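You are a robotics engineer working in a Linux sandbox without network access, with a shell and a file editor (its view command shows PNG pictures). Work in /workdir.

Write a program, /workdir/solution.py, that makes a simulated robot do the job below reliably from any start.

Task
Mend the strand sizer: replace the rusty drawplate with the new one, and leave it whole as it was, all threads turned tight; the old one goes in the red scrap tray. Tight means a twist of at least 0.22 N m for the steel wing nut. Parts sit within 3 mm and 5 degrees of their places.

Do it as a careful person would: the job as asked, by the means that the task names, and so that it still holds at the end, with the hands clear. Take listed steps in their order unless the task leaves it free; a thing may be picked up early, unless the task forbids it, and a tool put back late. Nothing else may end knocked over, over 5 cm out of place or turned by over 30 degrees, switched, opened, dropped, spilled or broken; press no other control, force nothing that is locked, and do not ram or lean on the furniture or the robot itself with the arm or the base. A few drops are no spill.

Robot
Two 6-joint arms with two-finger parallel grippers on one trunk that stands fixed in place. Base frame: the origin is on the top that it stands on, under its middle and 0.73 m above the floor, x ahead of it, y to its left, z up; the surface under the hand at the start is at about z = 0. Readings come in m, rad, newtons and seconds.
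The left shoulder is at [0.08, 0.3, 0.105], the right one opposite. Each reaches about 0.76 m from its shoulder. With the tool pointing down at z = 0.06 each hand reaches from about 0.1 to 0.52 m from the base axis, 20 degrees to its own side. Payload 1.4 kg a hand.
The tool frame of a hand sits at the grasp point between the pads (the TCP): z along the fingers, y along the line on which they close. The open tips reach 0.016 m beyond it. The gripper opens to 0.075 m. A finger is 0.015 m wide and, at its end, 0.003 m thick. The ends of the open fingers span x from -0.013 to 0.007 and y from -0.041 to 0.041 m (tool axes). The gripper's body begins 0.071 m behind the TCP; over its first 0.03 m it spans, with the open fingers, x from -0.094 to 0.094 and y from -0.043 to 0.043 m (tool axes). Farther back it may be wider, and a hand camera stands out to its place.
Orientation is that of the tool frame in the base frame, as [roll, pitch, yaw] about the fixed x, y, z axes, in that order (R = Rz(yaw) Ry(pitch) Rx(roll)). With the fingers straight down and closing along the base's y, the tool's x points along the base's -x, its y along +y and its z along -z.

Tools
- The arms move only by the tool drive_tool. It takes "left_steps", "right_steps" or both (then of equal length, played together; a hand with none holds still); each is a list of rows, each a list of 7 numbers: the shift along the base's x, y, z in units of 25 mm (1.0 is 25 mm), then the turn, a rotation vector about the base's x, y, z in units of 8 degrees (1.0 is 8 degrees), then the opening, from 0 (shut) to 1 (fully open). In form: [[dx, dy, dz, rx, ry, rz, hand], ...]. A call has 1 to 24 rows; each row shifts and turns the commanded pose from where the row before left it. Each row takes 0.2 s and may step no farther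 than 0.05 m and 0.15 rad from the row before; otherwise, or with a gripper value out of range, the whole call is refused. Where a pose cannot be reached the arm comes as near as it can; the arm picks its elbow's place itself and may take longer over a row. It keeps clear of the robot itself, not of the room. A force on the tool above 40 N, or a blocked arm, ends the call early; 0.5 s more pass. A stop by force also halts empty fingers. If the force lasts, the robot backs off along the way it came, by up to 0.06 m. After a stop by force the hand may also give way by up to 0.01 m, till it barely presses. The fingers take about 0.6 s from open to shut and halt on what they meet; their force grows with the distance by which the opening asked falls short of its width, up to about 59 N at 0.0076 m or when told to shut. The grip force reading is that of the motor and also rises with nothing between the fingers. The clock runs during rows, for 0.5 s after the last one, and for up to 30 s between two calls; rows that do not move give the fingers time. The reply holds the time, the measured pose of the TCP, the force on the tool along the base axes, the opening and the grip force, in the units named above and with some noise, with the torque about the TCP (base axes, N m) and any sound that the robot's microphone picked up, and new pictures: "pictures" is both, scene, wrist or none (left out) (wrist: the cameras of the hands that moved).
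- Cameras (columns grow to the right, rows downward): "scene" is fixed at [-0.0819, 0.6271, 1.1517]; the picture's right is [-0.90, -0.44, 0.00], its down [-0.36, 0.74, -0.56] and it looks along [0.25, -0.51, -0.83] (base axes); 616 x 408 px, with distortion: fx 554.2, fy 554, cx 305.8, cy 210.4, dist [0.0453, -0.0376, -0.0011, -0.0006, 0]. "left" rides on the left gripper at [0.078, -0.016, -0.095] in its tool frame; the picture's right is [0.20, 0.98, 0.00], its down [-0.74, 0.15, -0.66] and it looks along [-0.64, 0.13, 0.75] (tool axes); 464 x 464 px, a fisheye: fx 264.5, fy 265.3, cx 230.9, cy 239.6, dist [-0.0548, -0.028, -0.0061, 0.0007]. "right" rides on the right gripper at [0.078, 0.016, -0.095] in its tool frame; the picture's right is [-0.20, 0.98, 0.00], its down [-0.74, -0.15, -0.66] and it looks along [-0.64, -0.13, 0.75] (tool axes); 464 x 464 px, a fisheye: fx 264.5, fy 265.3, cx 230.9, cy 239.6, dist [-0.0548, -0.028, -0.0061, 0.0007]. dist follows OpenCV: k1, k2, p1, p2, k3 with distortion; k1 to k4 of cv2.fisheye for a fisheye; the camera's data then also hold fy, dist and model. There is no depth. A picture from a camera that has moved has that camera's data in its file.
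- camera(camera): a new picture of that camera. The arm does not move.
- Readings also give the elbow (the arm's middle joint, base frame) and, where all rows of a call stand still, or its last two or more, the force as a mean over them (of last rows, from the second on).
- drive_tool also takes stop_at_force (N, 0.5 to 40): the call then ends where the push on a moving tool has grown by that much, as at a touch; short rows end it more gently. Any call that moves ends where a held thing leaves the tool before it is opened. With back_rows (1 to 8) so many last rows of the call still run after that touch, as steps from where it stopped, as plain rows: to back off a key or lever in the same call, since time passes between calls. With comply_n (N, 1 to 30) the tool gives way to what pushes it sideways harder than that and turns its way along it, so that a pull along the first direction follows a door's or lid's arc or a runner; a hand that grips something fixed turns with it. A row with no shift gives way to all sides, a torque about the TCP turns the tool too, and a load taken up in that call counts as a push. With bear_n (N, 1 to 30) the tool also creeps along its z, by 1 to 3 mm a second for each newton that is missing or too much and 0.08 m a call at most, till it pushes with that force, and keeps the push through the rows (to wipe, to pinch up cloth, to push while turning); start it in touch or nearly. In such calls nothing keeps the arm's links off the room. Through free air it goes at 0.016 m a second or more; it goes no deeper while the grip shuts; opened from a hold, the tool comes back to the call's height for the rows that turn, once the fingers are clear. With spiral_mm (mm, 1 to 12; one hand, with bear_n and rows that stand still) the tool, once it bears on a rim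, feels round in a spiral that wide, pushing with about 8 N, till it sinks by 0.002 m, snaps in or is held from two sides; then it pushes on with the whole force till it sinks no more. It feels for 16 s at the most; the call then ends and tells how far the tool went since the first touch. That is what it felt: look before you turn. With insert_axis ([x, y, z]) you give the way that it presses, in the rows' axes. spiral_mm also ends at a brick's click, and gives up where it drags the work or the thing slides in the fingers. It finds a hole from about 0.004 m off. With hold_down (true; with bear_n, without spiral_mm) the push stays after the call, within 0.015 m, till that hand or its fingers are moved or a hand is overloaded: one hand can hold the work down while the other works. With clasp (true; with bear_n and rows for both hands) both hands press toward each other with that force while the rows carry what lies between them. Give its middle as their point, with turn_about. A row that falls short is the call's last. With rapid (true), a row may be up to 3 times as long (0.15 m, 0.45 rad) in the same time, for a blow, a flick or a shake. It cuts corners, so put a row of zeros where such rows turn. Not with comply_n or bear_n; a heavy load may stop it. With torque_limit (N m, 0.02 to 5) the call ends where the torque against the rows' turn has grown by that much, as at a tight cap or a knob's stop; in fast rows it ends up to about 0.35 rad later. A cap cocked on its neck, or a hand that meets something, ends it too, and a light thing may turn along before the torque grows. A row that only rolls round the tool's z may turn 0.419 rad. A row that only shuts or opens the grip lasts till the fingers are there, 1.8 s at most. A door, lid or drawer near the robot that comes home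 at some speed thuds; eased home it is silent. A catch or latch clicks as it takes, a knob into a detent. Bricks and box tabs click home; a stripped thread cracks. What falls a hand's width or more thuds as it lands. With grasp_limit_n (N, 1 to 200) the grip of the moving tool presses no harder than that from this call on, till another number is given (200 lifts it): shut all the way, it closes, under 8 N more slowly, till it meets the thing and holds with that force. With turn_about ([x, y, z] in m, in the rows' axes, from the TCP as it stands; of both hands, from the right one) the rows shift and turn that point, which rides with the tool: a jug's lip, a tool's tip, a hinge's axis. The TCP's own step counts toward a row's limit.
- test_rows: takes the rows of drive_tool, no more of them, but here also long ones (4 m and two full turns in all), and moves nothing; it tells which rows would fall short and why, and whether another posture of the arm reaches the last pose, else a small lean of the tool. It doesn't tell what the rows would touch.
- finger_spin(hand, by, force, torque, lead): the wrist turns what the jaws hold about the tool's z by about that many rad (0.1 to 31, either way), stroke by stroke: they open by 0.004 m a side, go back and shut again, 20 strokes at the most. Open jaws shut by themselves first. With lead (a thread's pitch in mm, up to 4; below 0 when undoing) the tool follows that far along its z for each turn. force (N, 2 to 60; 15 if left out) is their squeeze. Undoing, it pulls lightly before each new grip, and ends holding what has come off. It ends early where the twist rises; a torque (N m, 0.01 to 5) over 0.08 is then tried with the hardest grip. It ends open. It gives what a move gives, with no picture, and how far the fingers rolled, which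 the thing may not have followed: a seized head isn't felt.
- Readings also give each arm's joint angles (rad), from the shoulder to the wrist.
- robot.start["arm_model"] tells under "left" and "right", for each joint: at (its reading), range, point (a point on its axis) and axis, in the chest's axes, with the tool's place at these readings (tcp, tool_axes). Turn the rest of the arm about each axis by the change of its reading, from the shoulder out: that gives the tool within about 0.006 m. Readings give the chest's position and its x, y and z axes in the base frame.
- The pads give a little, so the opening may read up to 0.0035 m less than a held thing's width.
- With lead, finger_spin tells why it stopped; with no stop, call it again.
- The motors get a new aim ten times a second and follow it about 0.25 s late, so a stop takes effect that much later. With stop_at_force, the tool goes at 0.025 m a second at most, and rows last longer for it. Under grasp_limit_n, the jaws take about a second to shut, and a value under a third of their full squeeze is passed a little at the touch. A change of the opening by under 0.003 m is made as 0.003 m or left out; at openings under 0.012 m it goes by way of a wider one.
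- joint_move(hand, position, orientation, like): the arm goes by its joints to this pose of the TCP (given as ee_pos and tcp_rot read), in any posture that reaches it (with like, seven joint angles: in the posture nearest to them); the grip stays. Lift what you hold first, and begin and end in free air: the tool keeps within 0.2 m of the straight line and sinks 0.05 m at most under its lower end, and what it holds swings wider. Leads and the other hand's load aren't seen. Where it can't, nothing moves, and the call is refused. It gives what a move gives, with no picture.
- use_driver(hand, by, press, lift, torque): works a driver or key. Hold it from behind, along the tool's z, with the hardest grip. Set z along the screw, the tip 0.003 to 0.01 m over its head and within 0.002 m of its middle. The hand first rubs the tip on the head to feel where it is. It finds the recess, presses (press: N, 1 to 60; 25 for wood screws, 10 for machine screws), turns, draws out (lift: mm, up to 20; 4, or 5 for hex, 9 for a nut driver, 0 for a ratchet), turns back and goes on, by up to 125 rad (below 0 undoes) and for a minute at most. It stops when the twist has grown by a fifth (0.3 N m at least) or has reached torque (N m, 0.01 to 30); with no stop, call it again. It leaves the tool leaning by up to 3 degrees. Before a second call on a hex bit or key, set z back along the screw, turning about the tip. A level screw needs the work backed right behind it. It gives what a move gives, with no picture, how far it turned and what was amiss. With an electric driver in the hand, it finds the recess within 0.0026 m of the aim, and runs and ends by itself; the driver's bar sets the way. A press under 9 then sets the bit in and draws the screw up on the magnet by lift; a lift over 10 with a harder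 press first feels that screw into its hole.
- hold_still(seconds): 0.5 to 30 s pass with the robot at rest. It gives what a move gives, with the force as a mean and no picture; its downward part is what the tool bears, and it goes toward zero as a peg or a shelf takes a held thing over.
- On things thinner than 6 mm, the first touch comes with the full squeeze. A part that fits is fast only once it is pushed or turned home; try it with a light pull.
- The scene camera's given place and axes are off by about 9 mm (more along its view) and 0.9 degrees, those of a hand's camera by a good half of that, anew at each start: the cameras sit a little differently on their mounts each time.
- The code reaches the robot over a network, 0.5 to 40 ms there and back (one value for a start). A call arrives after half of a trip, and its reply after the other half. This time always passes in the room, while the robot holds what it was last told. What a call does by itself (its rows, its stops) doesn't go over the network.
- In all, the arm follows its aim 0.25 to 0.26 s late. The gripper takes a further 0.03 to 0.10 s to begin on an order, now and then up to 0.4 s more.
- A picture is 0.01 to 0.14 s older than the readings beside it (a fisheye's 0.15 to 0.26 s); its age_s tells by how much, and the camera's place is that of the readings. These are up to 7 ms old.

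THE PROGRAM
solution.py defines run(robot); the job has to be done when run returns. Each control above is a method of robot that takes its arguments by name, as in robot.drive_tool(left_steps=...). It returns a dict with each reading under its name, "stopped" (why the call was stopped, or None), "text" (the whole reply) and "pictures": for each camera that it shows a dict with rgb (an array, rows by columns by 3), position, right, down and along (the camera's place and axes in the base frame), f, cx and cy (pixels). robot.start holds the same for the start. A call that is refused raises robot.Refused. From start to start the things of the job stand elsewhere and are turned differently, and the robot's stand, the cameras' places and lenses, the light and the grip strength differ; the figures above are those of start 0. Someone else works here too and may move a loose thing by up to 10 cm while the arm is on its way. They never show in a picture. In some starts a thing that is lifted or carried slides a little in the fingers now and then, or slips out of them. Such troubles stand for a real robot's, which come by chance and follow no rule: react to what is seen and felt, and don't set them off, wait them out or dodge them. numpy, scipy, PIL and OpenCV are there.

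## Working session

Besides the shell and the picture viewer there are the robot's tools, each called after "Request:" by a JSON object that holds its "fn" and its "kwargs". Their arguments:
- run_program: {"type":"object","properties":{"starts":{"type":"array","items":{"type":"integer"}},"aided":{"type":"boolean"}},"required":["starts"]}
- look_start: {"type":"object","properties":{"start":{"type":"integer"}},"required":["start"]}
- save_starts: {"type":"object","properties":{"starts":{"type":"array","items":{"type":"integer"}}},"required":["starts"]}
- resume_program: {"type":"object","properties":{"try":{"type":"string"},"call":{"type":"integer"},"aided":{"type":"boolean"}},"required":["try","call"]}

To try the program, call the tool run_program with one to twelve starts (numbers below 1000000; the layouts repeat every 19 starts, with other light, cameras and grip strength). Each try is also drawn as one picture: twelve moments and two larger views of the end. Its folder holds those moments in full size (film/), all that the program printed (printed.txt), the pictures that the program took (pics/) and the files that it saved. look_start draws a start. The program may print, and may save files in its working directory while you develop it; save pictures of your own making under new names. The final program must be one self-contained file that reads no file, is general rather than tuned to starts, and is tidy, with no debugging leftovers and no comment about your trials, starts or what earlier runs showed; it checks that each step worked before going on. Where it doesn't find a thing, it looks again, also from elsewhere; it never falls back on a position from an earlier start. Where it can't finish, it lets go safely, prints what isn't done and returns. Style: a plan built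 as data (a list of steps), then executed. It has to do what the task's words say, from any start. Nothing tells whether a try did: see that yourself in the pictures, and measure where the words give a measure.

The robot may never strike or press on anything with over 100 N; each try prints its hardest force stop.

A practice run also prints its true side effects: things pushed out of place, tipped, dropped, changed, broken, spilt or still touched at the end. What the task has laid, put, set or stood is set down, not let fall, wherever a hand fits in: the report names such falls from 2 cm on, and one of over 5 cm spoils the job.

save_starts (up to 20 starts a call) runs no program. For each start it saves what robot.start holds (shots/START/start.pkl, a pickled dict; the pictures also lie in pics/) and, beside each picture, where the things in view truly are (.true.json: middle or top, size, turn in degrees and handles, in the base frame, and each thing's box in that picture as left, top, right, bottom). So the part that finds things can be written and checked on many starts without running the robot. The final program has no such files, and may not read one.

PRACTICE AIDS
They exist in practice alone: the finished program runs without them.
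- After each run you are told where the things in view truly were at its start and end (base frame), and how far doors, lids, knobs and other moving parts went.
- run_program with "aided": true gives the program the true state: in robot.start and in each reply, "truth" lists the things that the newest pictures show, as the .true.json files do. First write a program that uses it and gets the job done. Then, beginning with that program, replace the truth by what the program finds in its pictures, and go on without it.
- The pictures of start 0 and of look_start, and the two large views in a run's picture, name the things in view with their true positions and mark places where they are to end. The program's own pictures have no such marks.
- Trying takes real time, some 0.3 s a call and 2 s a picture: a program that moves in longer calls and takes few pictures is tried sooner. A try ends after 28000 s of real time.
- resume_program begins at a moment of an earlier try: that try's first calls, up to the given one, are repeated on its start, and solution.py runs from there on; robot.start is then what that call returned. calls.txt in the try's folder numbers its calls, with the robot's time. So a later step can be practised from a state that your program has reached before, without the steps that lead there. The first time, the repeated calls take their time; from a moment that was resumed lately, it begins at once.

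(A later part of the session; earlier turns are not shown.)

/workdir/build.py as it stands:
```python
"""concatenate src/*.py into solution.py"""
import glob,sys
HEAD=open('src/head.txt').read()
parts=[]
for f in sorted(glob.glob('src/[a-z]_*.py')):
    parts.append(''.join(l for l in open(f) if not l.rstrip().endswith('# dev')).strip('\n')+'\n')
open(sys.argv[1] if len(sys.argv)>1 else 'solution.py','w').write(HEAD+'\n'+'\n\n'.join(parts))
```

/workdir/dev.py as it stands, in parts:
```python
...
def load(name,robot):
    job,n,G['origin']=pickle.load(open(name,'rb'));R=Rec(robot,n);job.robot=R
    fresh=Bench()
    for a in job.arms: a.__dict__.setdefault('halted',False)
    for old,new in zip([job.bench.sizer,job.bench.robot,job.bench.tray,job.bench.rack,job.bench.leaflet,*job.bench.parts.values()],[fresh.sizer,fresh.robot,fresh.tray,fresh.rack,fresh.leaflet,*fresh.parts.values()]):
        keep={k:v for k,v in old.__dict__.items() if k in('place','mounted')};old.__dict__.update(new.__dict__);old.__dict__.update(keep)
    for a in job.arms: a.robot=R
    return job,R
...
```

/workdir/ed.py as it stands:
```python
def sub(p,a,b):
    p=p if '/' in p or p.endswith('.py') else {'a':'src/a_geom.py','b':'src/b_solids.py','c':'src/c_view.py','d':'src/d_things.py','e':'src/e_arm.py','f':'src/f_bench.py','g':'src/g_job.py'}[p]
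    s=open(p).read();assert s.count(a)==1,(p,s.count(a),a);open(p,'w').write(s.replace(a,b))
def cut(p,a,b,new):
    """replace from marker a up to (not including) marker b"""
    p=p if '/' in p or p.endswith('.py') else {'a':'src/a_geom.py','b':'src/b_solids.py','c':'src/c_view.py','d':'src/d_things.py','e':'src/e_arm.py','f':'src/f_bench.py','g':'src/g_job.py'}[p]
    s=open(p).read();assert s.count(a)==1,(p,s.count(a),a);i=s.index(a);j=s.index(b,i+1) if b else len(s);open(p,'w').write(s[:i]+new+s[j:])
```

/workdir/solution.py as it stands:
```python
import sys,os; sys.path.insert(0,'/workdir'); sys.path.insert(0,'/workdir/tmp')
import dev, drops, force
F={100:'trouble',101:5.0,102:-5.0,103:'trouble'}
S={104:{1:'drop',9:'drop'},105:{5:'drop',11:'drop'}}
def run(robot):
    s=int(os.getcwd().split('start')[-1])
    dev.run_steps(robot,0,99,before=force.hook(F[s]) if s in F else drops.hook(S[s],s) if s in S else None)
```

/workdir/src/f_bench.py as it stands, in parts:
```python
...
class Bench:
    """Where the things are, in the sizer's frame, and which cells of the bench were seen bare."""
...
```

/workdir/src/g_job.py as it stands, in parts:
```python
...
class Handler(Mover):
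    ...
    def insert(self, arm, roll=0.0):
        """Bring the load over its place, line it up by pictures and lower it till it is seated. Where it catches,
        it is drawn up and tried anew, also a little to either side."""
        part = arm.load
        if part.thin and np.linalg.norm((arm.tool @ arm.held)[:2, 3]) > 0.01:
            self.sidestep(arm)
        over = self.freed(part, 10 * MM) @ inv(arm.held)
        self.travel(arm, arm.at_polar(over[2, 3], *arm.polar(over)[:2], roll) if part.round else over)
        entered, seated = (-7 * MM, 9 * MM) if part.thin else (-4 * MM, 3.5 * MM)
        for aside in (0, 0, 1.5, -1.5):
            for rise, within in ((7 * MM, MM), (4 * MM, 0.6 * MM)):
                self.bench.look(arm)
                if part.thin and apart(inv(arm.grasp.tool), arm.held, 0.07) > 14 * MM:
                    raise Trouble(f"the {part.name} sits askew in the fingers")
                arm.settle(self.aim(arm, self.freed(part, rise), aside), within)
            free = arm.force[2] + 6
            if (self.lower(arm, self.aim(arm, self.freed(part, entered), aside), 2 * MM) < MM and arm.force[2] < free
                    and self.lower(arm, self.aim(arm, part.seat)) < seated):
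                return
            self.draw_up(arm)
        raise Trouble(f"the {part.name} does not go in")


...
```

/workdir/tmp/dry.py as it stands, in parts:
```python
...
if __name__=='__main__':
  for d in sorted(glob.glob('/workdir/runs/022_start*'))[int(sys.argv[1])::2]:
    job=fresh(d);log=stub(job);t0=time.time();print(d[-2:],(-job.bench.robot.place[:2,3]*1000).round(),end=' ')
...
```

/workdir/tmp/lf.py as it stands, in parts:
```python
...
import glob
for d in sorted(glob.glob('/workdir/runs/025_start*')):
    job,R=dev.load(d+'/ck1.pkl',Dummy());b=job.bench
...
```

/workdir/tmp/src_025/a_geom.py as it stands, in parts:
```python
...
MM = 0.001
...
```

```bash
cd /workdir && cat > tmp/e4.py <<'EOF'
import sys;sys.path.insert(0,'/workdir')
from ed import *
sub('g','entered, seated = (-7 * MM, 9 * MM) if part.thin else (-4 * MM, 3.5 * MM)','entered, catch, seated = (-7 * MM, 6, 9 * MM) if part.thin else (-4 * MM, 12, 3.5 * MM)')
sub('g','free = arm.force[2] + 6','free = arm.force[2] + catch')
sub('dev.py',"    fresh=Bench()\n","    fresh=Bench();job.bench.__dict__.setdefault('shunned',[])\n")
sub('tmp/dry.py',"runs/022_start*","runs/025_start*")
sub('tmp/dry.py',"d[-2:]","d[-3:]")
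EOF
python3 tmp/e4.py; cd tmp; export OMP_NUM_THREADS=1 OPENBLAS_NUM_THREADS=1;  (timeout 400 python3 dry.py 0 > d0.txt 2>&1 & timeout 400 python3 dry.py 1 > d1.txt 2>&1; wait); cat d0.txt d1.txt
```

```text
100 [275.  13.] r0/11 [100 -90] | l0/-75 [100  70] | l0/-42 [-80 160] | r0/44 [  80 -190] | l0/-34 [-110  -20] | l0/-34 | r5/75 | l0/-16 | r0/8 | l0/-72 | l0/-23 | r0/26 | 29s
102 [241. -87.] r0/20 [  80 -180] | r0/-1 [100  80] | r0/32 [-90 180] | r0/52 [  80 -280] | CROWD0 r0/40 [-100   20] | l10/-25 | r0/-77 | r0/18 | CROWD0 r0/-14 | r0/12 | r0/44 | r0/-96 | 37s
104 [273.  57.] r0/5 [ 100 -120] | l0/-84 [100  60] | l0/-51 [120 150] | r0/38 [ -80 -170] | l0/-41 [-110   10] | l0/-41 | r5/68 | l0/-23 | r0/37 | l0/-74 | l0/-29 | r0/24 | 35s
106 [ 173. -144.] CROWD3 r0/20 [ -80 -330] | r0/-7 [-80 240] | r0/25 [  80 -320] | CROWD32 r0/53 [  10 -380] | r0/35 [ -80 -460] | r0/35 | CROWD3451 r0/-49 | r0/55 | r0/2 | CROWD34 r0/11 | r0/64 | r0/-39 | 71s
108 [ 224. -134.] r0/30 [100 -90] | r0/2 [-90 230] | r0/35 [  80 -190] | r0/62 [  80 -280] | r0/46 [-100   70] | r0/49 | CROWD40 r0/-61 | r0/16 | r0/-4 | r0/7 | r0/71 | r0/75 | 41s
110 [232. -84.] r0/19 [100 -70] | r0/-1 [100  70] | r0/32 [-90 180] | r0/52 [  70 -170] | r0/40 [-100   20] | l10/-24 | r0/-77 | r0/18 | r0/-9 | r0/12 | r0/44 | r0/63 | 29s
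101 [220. -38.] r0/7 [100 -70] | l0/-65 [-110  170] | l0/-32 CROWD9 [140 250] | r0/40 [  80 -170] | r0/31 [-100    0] | l0/-27 | r0/86 | r0/12 | r0/9 | l0/46 CROWD60 | l0/42 | r0/53 | 34s
103 [278. -40.] r0/18 [100 -70] | l0/-71 [100  90] | l0/-38 [-100  170] | r0/51 [  80 -170] | r0/43 [-100    0] | l5/-32 | r0/88 | r0/27 | r0/14 | l0/-3 | l0/-51 | r0/60 | 31s
105 [266. -33.] r0/16 [100 -70] | l0/-71 [100  90] | l0/-38 [-100  170] | r0/49 [ -80 -170] | r0/39 [-100    0] | l5/-32 | r0/88 | r0/23 | r0/-34 | l0/-3 | l0/-51 | r0/59 | 32s
107 [221. -39.] r0/9 [  90 -170] | l0/-63 [-110  170] | l0/-31 [130 170] | r0/41 [  80 -270] | r0/32 [-100    0] | CROWD5 l0/-25 | r0/86 | r0/14 | r0/2 | l0/60 | l0/45 | r0/70 | 32s
109 [220. -36.] r0/6 [100 -30] | l0/-65 [100  90] | l0/-32 [-100  170] | r0/38 [  70 -210] | r0/30 [-100    0] | l0/-27 | r0/86 | r0/11 | CROWD8 r0/-73 | l0/9 | l0/-47 | r0/47 | 34s
111 [226. -38.] r0/8 [100 -70] | l0/-66 [100  70] | l0/-33 [-100  170] | r0/41 [  80 -170] | r0/32 [-100    0] | l0/-28 | r0/88 | r0/13 | r0/10 | l0/7 | l0/-15 | r0/24 | 28s
```

```bash
cd /workdir && cp solution.py tmp/stub.py && cp -r src tmp/src_026 && python3 build.py && wc solution.py && grep -n "dev\b\|DEBUG\|print" solution.py
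```

```text
 1935 12249 99254 solution.py
1898:                print(f"Trouble: {trouble}")
1933:            print("Not done:", "; ".join(f"{step} {name or ''}".replace("_", " ").strip() for step, name in PLAN[index:]))
1935:    print("The sizer is mended, and the rusty plate lies in the scrap tray.")
```

Request:
{"fn": "run_program", "kwargs": {"starts": [112,113,114,115,116,117,118,119,120,121,122,125]}}

```text
start 112: the program ran to its end; ended at 845 s after 530 calls; force stops 0; side effects: none; picture: runs/026_start112/film.png
truly, at the start (base frame, m): new drawplate middle [0.28, -0.24, 0.034], turned -90.0 degrees; green clamp bar middle [0.28, 0.01, 0.088], turned -90.0 degrees; brass collar middle [0.28, 0.084, 0.103], turned -90.0 degrees; brass collar middle [0.28, -0.064, 0.103], turned -90.0 degrees; steel wing nut middle [0.28, 0.084, 0.122], turned -90.0 degrees; steel wing nut middle [0.28, -0.064, 0.122], turned -90.0 degrees; rusty drawplate middle [0.28, 0.01, 0.052], turned -90.0 degrees; sizer scrap top [0.3, 0.27, 0.004], turned -90.0 degrees; red scrap tray middle [0.3, 0.27, 0.015], turned -90.0 degrees; leaflet middle [0.566, -0.117, 0.133], turned -109.0 degrees
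truly, at the end (base frame, m): new drawplate middle [0.28, 0.01, 0.052], turned -90.0 degrees; green clamp bar middle [0.279, 0.01, 0.088], turned -90.0 degrees; brass collar middle [0.279, 0.084, 0.103], turned -135.0 degrees; brass collar middle [0.28, -0.064, 0.103], turned -12.0 degrees; steel wing nut middle [0.28, 0.084, 0.122], turned 6.0 degrees; steel wing nut middle [0.28, -0.064, 0.122], turned -81.0 degrees; rusty drawplate middle [0.282, 0.268, 0.005], turned -90.0 degrees; sizer scrap top [0.3, 0.27, 0.004], turned -90.0 degrees; red scrap tray middle [0.3, 0.27, 0.015], turned -90.0 degrees; leaflet middle [0.566, -0.117, 0.133], turned -109.0 degrees
Trouble: the rusty plate is not where it was
The sizer is mended, and the rusty plate lies in the scrap tray.

start 113: the program ran to its end; ended at 1066 s after 654 calls; force stops 0; side effects: none; picture: runs/026_start113/film.png
truly, at the start (base frame, m): new drawplate middle [0.28, -0.29, 0.034], turned -90.0 degrees; green clamp bar middle [0.28, -0.04, 0.088], turned -90.0 degrees; brass collar middle [0.28, 0.034, 0.103], turned -90.0 degrees; brass collar middle [0.28, -0.114, 0.103], turned -90.0 degrees; steel wing nut middle [0.28, 0.034, 0.122], turned -90.0 degrees; steel wing nut middle [0.28, -0.114, 0.122], turned -90.0 degrees; rusty drawplate middle [0.28, -0.04, 0.052], turned -90.0 degrees; sizer scrap top [0.3, 0.22, 0.004], turned -90.0 degrees; red scrap tray middle [0.3, 0.22, 0.015], turned -90.0 degrees; leaflet middle [0.56, 0.004, 0.133], turned -82.0 degrees; narrow key stave middle [0.385, 0.72, 0.073], turned 180.0 degrees
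truly, at the end (base frame, m): new drawplate middle [0.28, -0.039, 0.052], turned -90.0 degrees; green clamp bar middle [0.279, -0.041, 0.088], turned -90.0 degrees; brass collar middle [0.28, 0.035, 0.103], turned -81.0 degrees; brass collar middle [0.281, -0.114, 0.103], turned -139.0 degrees; steel wing nut middle [0.28, 0.034, 0.122], turned 3.0 degrees; steel wing nut middle [0.28, -0.114, 0.122], turned -90.0 degrees; rusty drawplate middle [0.279, 0.22, 0.005], turned -90.0 degrees; sizer scrap top [0.3, 0.22, 0.004], turned -90.0 degrees; red scrap tray middle [0.3, 0.22, 0.015], turned -90.0 degrees; leaflet middle [0.56, 0.004, 0.133], turned -82.0 degrees
Trouble: the left wing nut is not where it was
Trouble: the left wing nut is nowhere to be seen
The sizer is mended, and the rusty plate lies in the scrap tray.

start 114: the program ran to its end; ended at 840 s after 533 calls; force stops 0; side effects: none; picture: runs/026_start114/film.png
truly, at the start (base frame, m): new drawplate middle [0.23, -0.29, 0.034], turned -90.0 degrees; green clamp bar middle [0.23, -0.04, 0.088], turned -90.0 degrees; brass collar middle [0.23, 0.034, 0.103], turned -90.0 degrees; brass collar middle [0.23, -0.114, 0.103], turned -90.0 degrees; steel wing nut middle [0.23, 0.034, 0.122], turned -90.0 degrees; steel wing nut middle [0.23, -0.114, 0.122], turned -90.0 degrees; rusty drawplate middle [0.23, -0.04, 0.052], turned -90.0 degrees; sizer scrap top [0.25, 0.22, 0.004], turned -90.0 degrees; red scrap tray middle [0.25, 0.22, 0.015], turned -90.0 degrees; leaflet middle [0.525, -0.066, 0.133], turned -109.0 degrees; narrow key stave middle [0.335, 0.72, 0.073], turned 180.0 degrees
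truly, at the end (base frame, m): new drawplate middle [0.23, -0.04, 0.052], turned -90.0 degrees; green clamp bar middle [0.229, -0.039, 0.088], turned -90.0 degrees; brass collar middle [0.229, 0.034, 0.103], turned -59.0 degrees; brass collar middle [0.231, -0.114, 0.103], turned -133.0 degrees; steel wing nut middle [0.23, 0.034, 0.122], turned -6.0 degrees; steel wing nut middle [0.23, -0.114, 0.122], turned -84.0 degrees; rusty drawplate middle [0.234, 0.22, 0.005], turned -90.0 degrees; sizer scrap top [0.25, 0.22, 0.004], turned -90.0 degrees; red scrap tray middle [0.25, 0.22, 0.015], turned -90.0 degrees; leaflet middle [0.525, -0.066, 0.133], turned -109.0 degrees; narrow key stave middle [0.335, 0.72, 0.073], turned 180.0 degrees
The sizer is mended, and the rusty plate lies in the scrap tray.

start 115: the program ran to its end; ended at 931 s after 558 calls; force stops 0; side effects: none; picture: runs/026_start115/film.png
truly, at the start (base frame, m): new drawplate middle [0.23, -0.29, 0.034], turned -90.0 degrees; green clamp bar middle [0.23, -0.04, 0.088], turned -90.0 degrees; brass collar middle [0.23, 0.034, 0.103], turned -90.0 degrees; brass collar middle [0.23, -0.114, 0.103], turned -90.0 degrees; steel wing nut middle [0.23, 0.034, 0.122], turned -90.0 degrees; steel wing nut middle [0.23, -0.114, 0.122], turned -90.0 degrees; rusty drawplate middle [0.23, -0.04, 0.052], turned -90.0 degrees; sizer scrap top [0.25, 0.22, 0.004], turned -90.0 degrees; red scrap tray middle [0.25, 0.22, 0.015], turned -90.0 degrees; leaflet middle [0.521, -0.058, 0.133], turned -109.0 degrees; narrow key stave middle [0.335, 0.72, 0.073], turned 180.0 degrees
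truly, at the end (base frame, m): new drawplate middle [0.23, -0.04, 0.052], turned -90.0 degrees; green clamp bar middle [0.23, -0.039, 0.088], turned -90.0 degrees; brass collar middle [0.231, 0.034, 0.103], turned -84.0 degrees; brass collar middle [0.23, -0.114, 0.103], turned -134.0 degrees; steel wing nut middle [0.23, 0.034, 0.122], turned 11.0 degrees; steel wing nut middle [0.23, -0.114, 0.122], turned -82.0 degrees; rusty drawplate middle [0.228, 0.225, 0.005], turned -89.0 degrees; sizer scrap top [0.25, 0.22, 0.004], turned -90.0 degrees; red scrap tray middle [0.25, 0.22, 0.015], turned -90.0 degrees; leaflet middle [0.521, -0.058, 0.133], turned -109.0 degrees; narrow key stave middle [0.335, 0.72, 0.073], turned 180.0 degrees
Trouble: the clamp bar is not where it was
The sizer is mended, and the rusty plate lies in the scrap tray.

start 116: the program ran to its end; ended at 850 s after 537 calls; force stops 0; side effects: none; picture: runs/026_start116/film.png
truly, at the start (base frame, m): new drawplate middle [0.28, -0.19, 0.034], turned -90.0 degrees; green clamp bar middle [0.28, 0.06, 0.088], turned -90.0 degrees; brass collar middle [0.28, 0.134, 0.103], turned -90.0 degrees; brass collar middle [0.28, -0.014, 0.103], turned -90.0 degrees; steel wing nut middle [0.28, 0.134, 0.122], turned -90.0 degrees; steel wing nut middle [0.28, -0.014, 0.122], turned -90.0 degrees; rusty drawplate middle [0.28, 0.06, 0.052], turned -90.0 degrees; sizer scrap top [0.3, 0.32, 0.004], turned -90.0 degrees; red scrap tray middle [0.3, 0.32, 0.015], turned -90.0 degrees; leaflet middle [0.592, -0.07, 0.133], turned -71.0 degrees
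truly, at the end (base frame, m): new drawplate middle [0.28, 0.06, 0.052], turned -90.0 degrees; green clamp bar middle [0.28, 0.061, 0.088], turned -90.0 degrees; brass collar middle [0.28, 0.134, 0.103], turned -37.0 degrees; brass collar middle [0.281, -0.014, 0.103], turned -98.0 degrees; steel wing nut middle [0.28, 0.134, 0.122], turned 12.0 degrees; steel wing nut middle [0.28, -0.014, 0.122], turned -79.0 degrees; rusty drawplate middle [0.281, 0.321, 0.005], turned 92.0 degrees; sizer scrap top [0.3, 0.32, 0.004], turned -90.0 degrees; red scrap tray middle [0.3, 0.32, 0.015], turned -90.0 degrees; leaflet middle [0.592, -0.07, 0.133], turned -71.0 degrees
The sizer is mended, and the rusty plate lies in the scrap tray.

start 117: the program ran to its end; ended at 872 s after 542 calls; force stops 0; side effects: none; picture: runs/026_start117/film.png
truly, at the start (base frame, m): new drawplate middle [0.23, -0.29, 0.034], turned -90.0 degrees; green clamp bar middle [0.23, -0.04, 0.088], turned -90.0 degrees; brass collar middle [0.23, 0.034, 0.103], turned -90.0 degrees; brass collar middle [0.23, -0.114, 0.103], turned -90.0 degrees; steel wing nut middle [0.23, 0.034, 0.122], turned -90.0 degrees; steel wing nut middle [0.23, -0.114, 0.122], turned -90.0 degrees; rusty drawplate middle [0.23, -0.04, 0.052], turned -90.0 degrees; sizer scrap top [0.25, 0.22, 0.004], turned -90.0 degrees; red scrap tray middle [0.25, 0.22, 0.015], turned -90.0 degrees; leaflet middle [0.49, -0.01, 0.133], turned -89.0 degrees; narrow key stave middle [0.335, 0.72, 0.073], turned 180.0 degrees
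truly, at the end (base frame, m): new drawplate middle [0.23, -0.04, 0.052], turned -90.0 degrees; green clamp bar middle [0.23, -0.041, 0.088], turned -90.0 degrees; brass collar middle [0.23, 0.035, 0.103], turned -65.0 degrees; brass collar middle [0.23, -0.115, 0.103], turned -132.0 degrees; steel wing nut middle [0.23, 0.034, 0.122], turned -3.0 degrees; steel wing nut middle [0.23, -0.114, 0.122], turned -82.0 degrees; rusty drawplate middle [0.232, 0.221, 0.005], turned -82.0 degrees; sizer scrap top [0.25, 0.22, 0.004], turned -90.0 degrees; red scrap tray middle [0.25, 0.22, 0.015], turned -90.0 degrees; leaflet middle [0.49, -0.01, 0.133], turned -89.0 degrees
The sizer is mended, and the rusty plate lies in the scrap tray.

start 118: the program ran to its end; ended at 811 s after 512 calls; force stops 0; side effects: none; picture: runs/026_start118/film.png
truly, at the start (base frame, m): new drawplate middle [0.28, -0.24, 0.034], turned -90.0 degrees; green clamp bar middle [0.28, 0.01, 0.088], turned -90.0 degrees; brass collar middle [0.28, 0.084, 0.103], turned -90.0 degrees; brass collar middle [0.28, -0.064, 0.103], turned -90.0 degrees; steel wing nut middle [0.28, 0.084, 0.122], turned -90.0 degrees; steel wing nut middle [0.28, -0.064, 0.122], turned -90.0 degrees; rusty drawplate middle [0.28, 0.01, 0.052], turned -90.0 degrees; sizer scrap top [0.3, 0.27, 0.004], turned -90.0 degrees; red scrap tray middle [0.3, 0.27, 0.015], turned -90.0 degrees; leaflet middle [0.538, 0.068, 0.133], turned -110.0 degrees
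truly, at the end (base frame, m): new drawplate middle [0.28, 0.01, 0.052], turned -90.0 degrees; green clamp bar middle [0.28, 0.011, 0.088], turned -90.0 degrees; brass collar middle [0.28, 0.083, 0.103], turned -134.0 degrees; brass collar middle [0.28, -0.064, 0.103], turned -162.0 degrees; steel wing nut middle [0.28, 0.084, 0.122], turned -174.0 degrees; steel wing nut middle [0.28, -0.064, 0.122], turned -79.0 degrees; rusty drawplate middle [0.285, 0.274, 0.005], turned -85.0 degrees; sizer scrap top [0.3, 0.27, 0.004], turned -90.0 degrees; red scrap tray middle [0.3, 0.27, 0.015], turned -90.0 degrees; leaflet middle [0.538, 0.068, 0.133], turned -110.0 degrees
The sizer is mended, and the rusty plate lies in the scrap tray.

start 119: the program ran to its end; ended at 903 s after 525 calls; force stops 0; side effects: none; picture: runs/026_start119/film.png
truly, at the start (base frame, m): new drawplate middle [0.28, -0.24, 0.034], turned -90.0 degrees; green clamp bar middle [0.28, 0.01, 0.088], turned -90.0 degrees; brass collar middle [0.28, 0.084, 0.103], turned -90.0 degrees; brass collar middle [0.28, -0.064, 0.103], turned -90.0 degrees; steel wing nut middle [0.28, 0.084, 0.122], turned -90.0 degrees; steel wing nut middle [0.28, -0.064, 0.122], turned -90.0 degrees; rusty drawplate middle [0.28, 0.01, 0.052], turned -90.0 degrees; sizer scrap top [0.3, 0.27, 0.004], turned -90.0 degrees; red scrap tray middle [0.3, 0.27, 0.015], turned -90.0 degrees; leaflet middle [0.594, 0.038, 0.133], turned -100.0 degrees
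truly, at the end (base frame, m): new drawplate middle [0.28, 0.01, 0.052], turned -90.0 degrees; green clamp bar middle [0.28, 0.01, 0.088], turned -90.0 degrees; brass collar middle [0.281, 0.084, 0.103], turned -78.0 degrees; brass collar middle [0.279, -0.064, 0.103], turned -104.0 degrees; steel wing nut middle [0.28, 0.084, 0.122], turned 15.0 degrees; steel wing nut middle [0.28, -0.064, 0.122], turned -82.0 degrees; rusty drawplate middle [0.283, 0.273, 0.005], turned -88.0 degrees; sizer scrap top [0.3, 0.27, 0.004], turned -90.0 degrees; red scrap tray middle [0.3, 0.27, 0.015], turned -90.0 degrees; leaflet middle [0.594, 0.038, 0.133], turned -100.0 degrees
The sizer is mended, and the rusty plate lies in the scrap tray.

start 120: the program ran to its end; ended at 921 s after 532 calls; force stops 0; side effects: none; picture: runs/026_start120/film.png
truly, at the start (base frame, m): new drawplate middle [0.23, -0.29, 0.034], turned -90.0 degrees; green clamp bar middle [0.23, -0.04, 0.088], turned -90.0 degrees; brass collar middle [0.23, 0.034, 0.103], turned -90.0 degrees; brass collar middle [0.23, -0.114, 0.103], turned -90.0 degrees; steel wing nut middle [0.23, 0.034, 0.122], turned -90.0 degrees; steel wing nut middle [0.23, -0.114, 0.122], turned -90.0 degrees; rusty drawplate middle [0.23, -0.04, 0.052], turned -90.0 degrees; sizer scrap top [0.25, 0.22, 0.004], turned -90.0 degrees; red scrap tray middle [0.25, 0.22, 0.015], turned -90.0 degrees; leaflet middle [0.502, -0.111, 0.133], turned -74.0 degrees; narrow key stave middle [0.335, 0.72, 0.073], turned 180.0 degrees
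truly, at the end (base frame, m): new drawplate middle [0.23, -0.04, 0.052], turned -90.0 degrees; green clamp bar middle [0.23, -0.041, 0.088], turned -90.0 degrees; brass collar middle [0.23, 0.033, 0.103], turned -28.0 degrees; brass collar middle [0.229, -0.114, 0.103], turned -126.0 degrees; steel wing nut middle [0.23, 0.034, 0.122], turned 10.0 degrees; steel wing nut middle [0.23, -0.114, 0.122], turned -82.0 degrees; rusty drawplate middle [0.23, 0.222, 0.005], turned -86.0 degrees; sizer scrap top [0.25, 0.22, 0.004], turned -90.0 degrees; red scrap tray middle [0.25, 0.22, 0.015], turned -90.0 degrees; leaflet middle [0.502, -0.111, 0.133], turned -74.0 degrees; narrow key stave middle [0.335, 0.72, 0.073], turned 180.0 degrees
Trouble: something is in the way of the right wing nut
Trouble: the clamp bar does not sit in its place
The sizer is mended, and the rusty plate lies in the scrap tray.

start 121: the program ran to its end; ended at 1072 s after 688 calls; force stops 0; side effects: none; picture: runs/026_start121/film.png
truly, at the start (base frame, m): new drawplate middle [0.23, -0.34, 0.034], turned -90.0 degrees; green clamp bar middle [0.23, -0.09, 0.088], turned -90.0 degrees; brass collar middle [0.23, -0.016, 0.103], turned -90.0 degrees; brass collar middle [0.23, -0.164, 0.103], turned -90.0 degrees; steel wing nut middle [0.23, -0.016, 0.122], turned -90.0 degrees; steel wing nut middle [0.23, -0.164, 0.122], turned -90.0 degrees; sizer scrap top [0.25, 0.17, 0.004], turned -90.0 degrees; red scrap tray middle [0.25, 0.17, 0.015], turned -90.0 degrees; leaflet middle [0.493, -0.006, 0.133], turned -101.0 degrees; narrow key stave middle [0.335, 0.67, 0.073], turned 180.0 degrees
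truly, at the end (base frame, m): green clamp bar middle [0.23, -0.09, 0.088], turned -90.0 degrees; brass collar middle [0.231, -0.016, 0.103], turned -91.0 degrees; brass collar middle [0.229, -0.164, 0.103], turned -172.0 degrees; steel wing nut middle [0.23, -0.016, 0.122], turned -70.0 degrees; steel wing nut middle [0.23, -0.164, 0.122], turned -76.0 degrees; rusty drawplate middle [0.228, 0.172, 0.005], turned -93.0 degrees; sizer scrap top [0.25, 0.17, 0.004], turned -90.0 degrees; red scrap tray middle [0.25, 0.17, 0.015], turned -90.0 degrees; narrow key stave middle [0.335, 0.67, 0.073], turned 180.0 degrees; leaflet middle [0.493, -0.006, 0.133], turned -101.0 degrees; narrow key stave middle [0.335, 0.765, 0.073], turned 180.0 degrees
Trouble: the plate rack is nowhere to be seen
Trouble: the plate rack is nowhere to be seen
Trouble: the rusty plate has slipped out of the fingers
Trouble: the rusty plate is not where it was
The sizer is mended, and the rusty plate lies in the scrap tray.

start 122: the program ran to its end; ended at 938 s after 654 calls; force stops 0; side effects: none; picture: runs/026_start122/film.png
truly, at the start (base frame, m): new drawplate middle [0.28, -0.29, 0.034], turned -90.0 degrees; green clamp bar middle [0.28, -0.04, 0.088], turned -90.0 degrees; brass collar middle [0.28, 0.034, 0.103], turned -90.0 degrees; brass collar middle [0.28, -0.114, 0.103], turned -90.0 degrees; steel wing nut middle [0.28, 0.034, 0.122], turned -90.0 degrees; steel wing nut middle [0.28, -0.114, 0.122], turned -90.0 degrees; rusty drawplate middle [0.28, -0.04, 0.052], turned -90.0 degrees; sizer scrap top [0.3, 0.22, 0.004], turned -90.0 degrees; red scrap tray middle [0.3, 0.22, 0.015], turned -90.0 degrees; leaflet middle [0.545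, -0.004, 0.133], turned -79.0 degrees; narrow key stave middle [0.385, 0.72, 0.073], turned 180.0 degrees
truly, at the end (base frame, m): new drawplate middle [0.28, -0.04, 0.052], turned -90.0 degrees; green clamp bar middle [0.28, -0.041, 0.088], turned -90.0 degrees; brass collar middle [0.28, 0.033, 0.103], turned -111.0 degrees; brass collar middle [0.28, -0.115, 0.103], turned -140.0 degrees; steel wing nut middle [0.28, 0.034, 0.122], turned 14.0 degrees; steel wing nut middle [0.28, -0.114, 0.122], turned -85.0 degrees; rusty drawplate middle [0.284, 0.218, 0.005], turned -90.0 degrees; sizer scrap top [0.3, 0.22, 0.004], turned -90.0 degrees; red scrap tray middle [0.3, 0.22, 0.015], turned -90.0 degrees; narrow key stave middle [0.385, 0.72, 0.073], turned 180.0 degrees; leaflet middle [0.545, -0.004, 0.133], turned -79.0 degrees
Trouble: the right wing nut does not go in
Trouble: the right wing nut does not go in
The sizer is mended, and the rusty plate lies in the scrap tray.

start 125: the program ran to its end; ended at 1014 s after 521 calls; force stops 0; side effects: none; picture: runs/026_start125/film.png
truly, at the start (base frame, m): new drawplate middle [0.18, -0.39, 0.034], turned -90.0 degrees; green clamp bar middle [0.18, -0.14, 0.088], turned -90.0 degrees; brass collar middle [0.18, -0.066, 0.103], turned -90.0 degrees; brass collar middle [0.18, -0.214, 0.103], turned -90.0 degrees; steel wing nut middle [0.18, -0.066, 0.122], turned -90.0 degrees; steel wing nut middle [0.18, -0.214, 0.122], turned -90.0 degrees; rusty drawplate middle [0.18, -0.14, 0.052], turned -90.0 degrees; sizer scrap top [0.2, 0.12, 0.004], turned -90.0 degrees; leaflet middle [0.429, -0.275, 0.133], turned -82.0 degrees; red scrap tray middle [0.2, 0.12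, 0.015], turned -90.0 degrees; narrow key stave middle [0.285, 0.62, 0.073], turned 180.0 degrees; narrow key stave middle [0.285, 0.715, 0.073], turned 180.0 degrees
truly, at the end (base frame, m): new drawplate middle [0.18, -0.141, 0.052], turned 90.0 degrees; green clamp bar middle [0.18, -0.14, 0.088], turned -89.0 degrees; brass collar middle [0.179, -0.066, 0.103], turned -116.0 degrees; brass collar middle [0.18, -0.214, 0.103], turned -138.0 degrees; steel wing nut middle [0.18, -0.066, 0.122], turned -53.0 degrees; steel wing nut middle [0.18, -0.214, 0.122], turned -77.0 degrees; rusty drawplate middle [0.184, 0.12, 0.005], turned -90.0 degrees; sizer scrap top [0.2, 0.12, 0.004], turned -90.0 degrees; leaflet middle [0.429, -0.275, 0.133], turned -82.0 degrees; red scrap tray middle [0.2, 0.12, 0.015], turned -90.0 degrees
The sizer is mended, and the rusty plate lies in the scrap tray.
```

```bash
cd /workdir; ls; ls runs | tail -15; ls runs/026_start121 runs/026_start121/film; cat runs/026_start121/printed.txt
```

```text
__pycache__
ba.py
build.py
dev.py
dev0.py
drops.py
dv.py
ed.py
exp.py
kin.py
pics
runs
shapes_dev.py
sheet.py
shots
show.sh
solution.py
src
start0
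stats.py
t1.py
t2.py
t3.py
t4.py
tmp
vis0.py
025_start109
025_start110
025_start111
026_start112
026_start113
026_start114
026_start115
026_start116
026_start117
026_start118
026_start119
026_start120
026_start121
026_start122
026_start125
runs/026_start121:
calls.txt
film
film.png
pics
printed.txt
solution.py

runs/026_start121/film:
00_0s.png
01_32s.png
02_71s.png
03_125s.png
04_179s.png
05_254s.png
06_353s.png
07_489s.png
08_639s.png
09_785s.png
10_920s.png
11_1072s.png
Trouble: the plate rack is nowhere to be seen
Trouble: the plate rack is nowhere to be seen
Trouble: the rusty plate has slipped out of the fingers
Trouble: the rusty plate is not where it was
The sizer is mended, and the rusty plate lies in the scrap tray.
```

View /workdir/runs/026_start121/film.png

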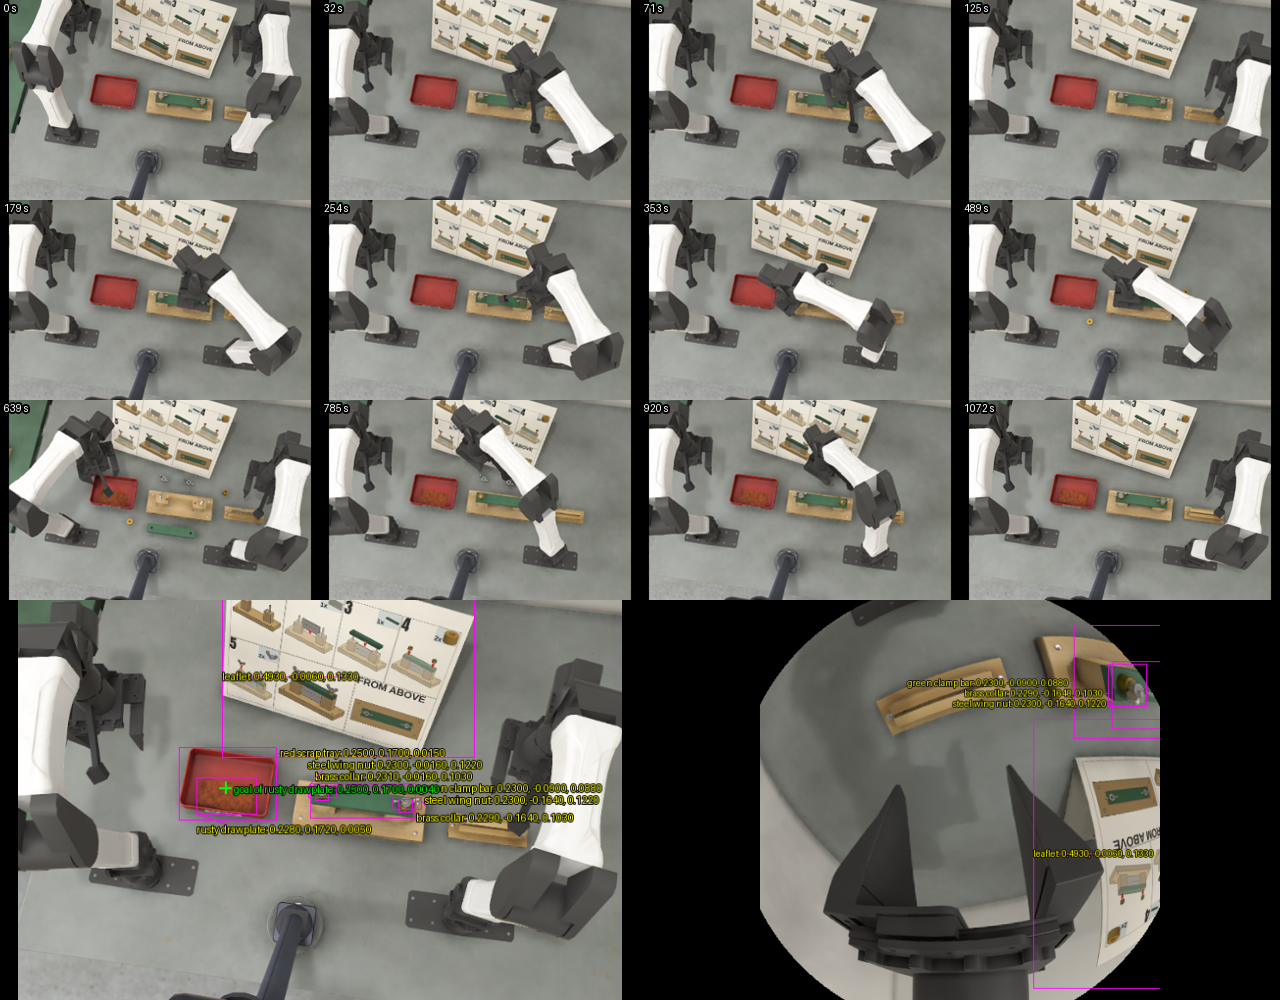

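```bash
cd /workdir; ls runs/026_start121/pics | wc -l; ls runs/026_start121/pics | tail -20; head -c 3000 runs/026_start121/calls.txt
```

```text
252
648_right.json
648_right.png
651_right.json
651_right.png
657_right.json
657_right.png
664_right.json
664_right.png
666_right.json
666_right.png
674_right.json
674_right.png
679_right.json
679_right.png
684_right.json
684_right.png
687_right.json
687_right.png
741_right.json
741_right.png
1 2.5 s drive_tool
2 4.4 s drive_tool
3 5.4 s drive_tool
4 7.3 s drive_tool
5 7.3 s camera
6 9.3 s drive_tool
7 13.5 s drive_tool
8 13.5 s camera
9 17.1 s drive_tool
10 17.1 s camera
11 19.7 s drive_tool
12 19.8 s camera
13 23.3 s drive_tool
14 24.2 s drive_tool
15 25.1 s drive_tool
16 29.2 s drive_tool
17 29.2 s camera
18 32.5 s drive_tool
19 32.5 s camera
20 35.2 s drive_tool
21 35.2 s camera
22 43.9 s drive_tool
23 44.6 s drive_tool
24 44.6 s camera
25 47.5 s drive_tool
26 51.6 s drive_tool
27 51.6 s camera
28 54.5 s drive_tool
29 54.5 s camera
30 59.0 s drive_tool
31 59.1 s camera
32 62.8 s drive_tool
33 63.5 s drive_tool
34 64.4 s drive_tool
35 68.6 s drive_tool
36 68.6 s camera
37 71.1 s drive_tool
38 71.1 s camera
39 74.7 s drive_tool
40 74.8 s camera
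41 76.0 s drive_tool
42 76.7 s drive_tool
43 79.2 s drive_tool
44 80.0 s drive_tool
45 81.2 s drive_tool
46 85.3 s drive_tool
47 85.3 s camera
48 87.5 s drive_tool
49 87.5 s camera
50 90.3 s drive_tool
51 90.3 s camera
52 93.6 s drive_tool
53 94.3 s drive_tool
54 95.2 s drive_tool
55 99.3 s drive_tool
56 99.3 s camera
57 101.3 s drive_tool
58 101.3 s camera
59 103.4 s drive_tool
60 103.4 s camera
61 109.7 s drive_tool
62 110.4 s drive_tool
63 110.4 s camera
64 112.5 s drive_tool
65 116.6 s drive_tool
66 116.6 s camera
67 118.9 s drive_tool
68 118.9 s camera
69 121.9 s drive_tool
70 121.9 s camera
71 125.3 s drive_tool
72 126.0 s drive_tool
73 126.9 s drive_tool
74 131.0 s drive_tool
75 131.0 s camera
76 133.1 s drive_tool
77 133.1 s camera
78 136.7 s drive_tool
79 136.7 s camera
80 138.0 s drive_tool
81 138.8 s drive_tool
82 141.3 s drive_tool
83 142.1 s drive_tool
84 143.3 s drive_tool
85 147.5 s drive_tool
86 147.5 s camera
87 149.7 s drive_tool
88 149.7 s camera
89 152.6 s drive_tool
90 152.6 s camera
91 156.4 s drive_tool
92 157.1 s drive_tool
93 158.1 s drive_tool
94 162.3 s drive_tool
95 162.3 s camera
96 164.6 s drive_tool
97 164.6 s camera
98 166.6 s drive_tool
99 166.6 s camera
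100 179.5 s drive_tool
101 180.2 s drive_tool
102 180.9 s drive_tool
103 180.9 s camera
104 182.0 s drive_tool
105 183.6 s drive_tool
106 183.6 s camera
107 185.7 s drive_tool
108 190.1 s drive_tool
109 191.4 s drive_tool
110 192.4 s drive_tool
111 195.1 s drive_tool
112 196.2 s drive_tool
113 198.3 s drive_tool
114 201.1 s drive_tool
115 202.3 s drive_tool
116 204.4 s drive_tool
117 207.1 s drive_tool
118 208.7 s drive_tool
119 210.8 s drive_tool
120 213.5 s drive_tool
121 215.1 s drive_tool
122 217.2 s drive_tool
123 219.9 s drive_tool
124 221.4 s drive_tool
125 223.6 s drive_tool
126 226.3 s drive_tool
127 228.2 s drive_tool
128 230.5 s drive_tool
129 233.0 s drive_tool
130 234.5 s drive_tool
131 236.7 s drive_tool
132 239.5 s drive_tool
133 241.0 s drive_tool
134 243.2 s drive_tool
135 245.9 s drive_tool
136 247.4 s drive_tool
137 249.6 s drive_tool
138 250.5 s drive_tool
139 251.4 s drive_tool
140 254.1 s drive_tool
141 255.6 s drive_tool
142 257.8 s drive_tool
143 258.7 s drive_tool
144 259.6 s drive_too# NOTES (dev)
```

```bash
cd /workdir; ls runs/026_start121/pics | grep png | tr '\n' ' '; cat sheet.py
```

```text
000_left.png 000_right.png 000_scene.png 006_scene.png 010_left.png 012_left.png 015_left.png 021_right.png 024_right.png 026_right.png 030_scene.png 034_left.png 036_left.png 039_left.png 045_right.png 048_right.png 050_right.png 059_left.png 061_left.png 063_left.png 070_right.png 072_right.png 074_right.png 078_scene.png 082_left.png 084_left.png 086_left.png 092_right.png 095_right.png 097_right.png 105_left.png 108_left.png 110_left.png 116_right.png 118_right.png 121_right.png 126_right.png 129_right.png 185_right.png 189_right.png 196_right.png 200_right.png 204_right.png 263_right.png 266_right.png 273_right.png 278_right.png 281_right.png 285_right.png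 289_right.png 298_right.png 302_right.png 304_right.png 311_right.png 317_right.png 324_right.png 330_right.png 333_right.png 340_right.png 343_right.png 351_right.png 358_left.png 362_left.png 366_left.png 375_right.png 377_right.png 380_right.png 386_left.png 389_left.png 393_left.png 395_left.png 397_left.png 402_left.png 410_left.png 415_left.png 417_left.png 420_left.png 423_left.png 425_left.png 427_left.png 434_right.png 437_right.png 440_right.png 442_right.png 446_right.png 448_right.png 450_right.png 463_right.png 468_right.png 471_right.png 475_right.png 478_right.png 480_right.png 490_right.png 496_right.png 499_right.png 503_right.png 507_right.png 509_right.png 521_right.png 526_right.png 529_right.png 533_right.png 536_right.png 541_right.png 553_right.png 558_right.png 561_right.png 565_right.png 568_right.png 570_right.png 575_right.png 577_right.png 634_right.png 639_right.png 644_right.png 648_right.png 651_right.png 657_right.png 664_right.png 666_right.png 674_right.png 679_right.png 684_right.png 687_right.png 741_right.png import cv2, numpy as np, sys
def sheet(files,out,cols=3,scale=1.0,crop=None,label=True):
    ims=[]
    for f in files:
        im=cv2.imread(f) if isinstance(f,str) else f
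        if crop: im=im[crop[1]:crop[3],crop[0]:crop[2]]
        im=cv2.resize(im,None,fx=scale,fy=scale,interpolation=cv2.INTER_CUBIC)
        if isinstance(f,str) and label: cv2.putText(im,f.split('/')[-1][:-4],(3,14),0,0.5,(0,255,255),1)
        ims.append(im)
    H=max(i.shape[0] for i in ims); W=max(i.shape[1] for i in ims)
    ims=[cv2.copyMakeBorder(i,0,H-i.shape[0],0,W-i.shape[1],0) for i in ims]
    cols=min(cols,len(ims))
    while len(ims)%cols: ims.append(np.zeros_like(ims[0]))
    cv2.imwrite(out,np.vstack([np.hstack(ims[i:i+cols]) for i in range(0,len(ims),cols)]))
if __name__=='__main__':
    sheet(sys.argv[4:],sys.argv[1],int(sys.argv[2]),float(sys.argv[3]))
```

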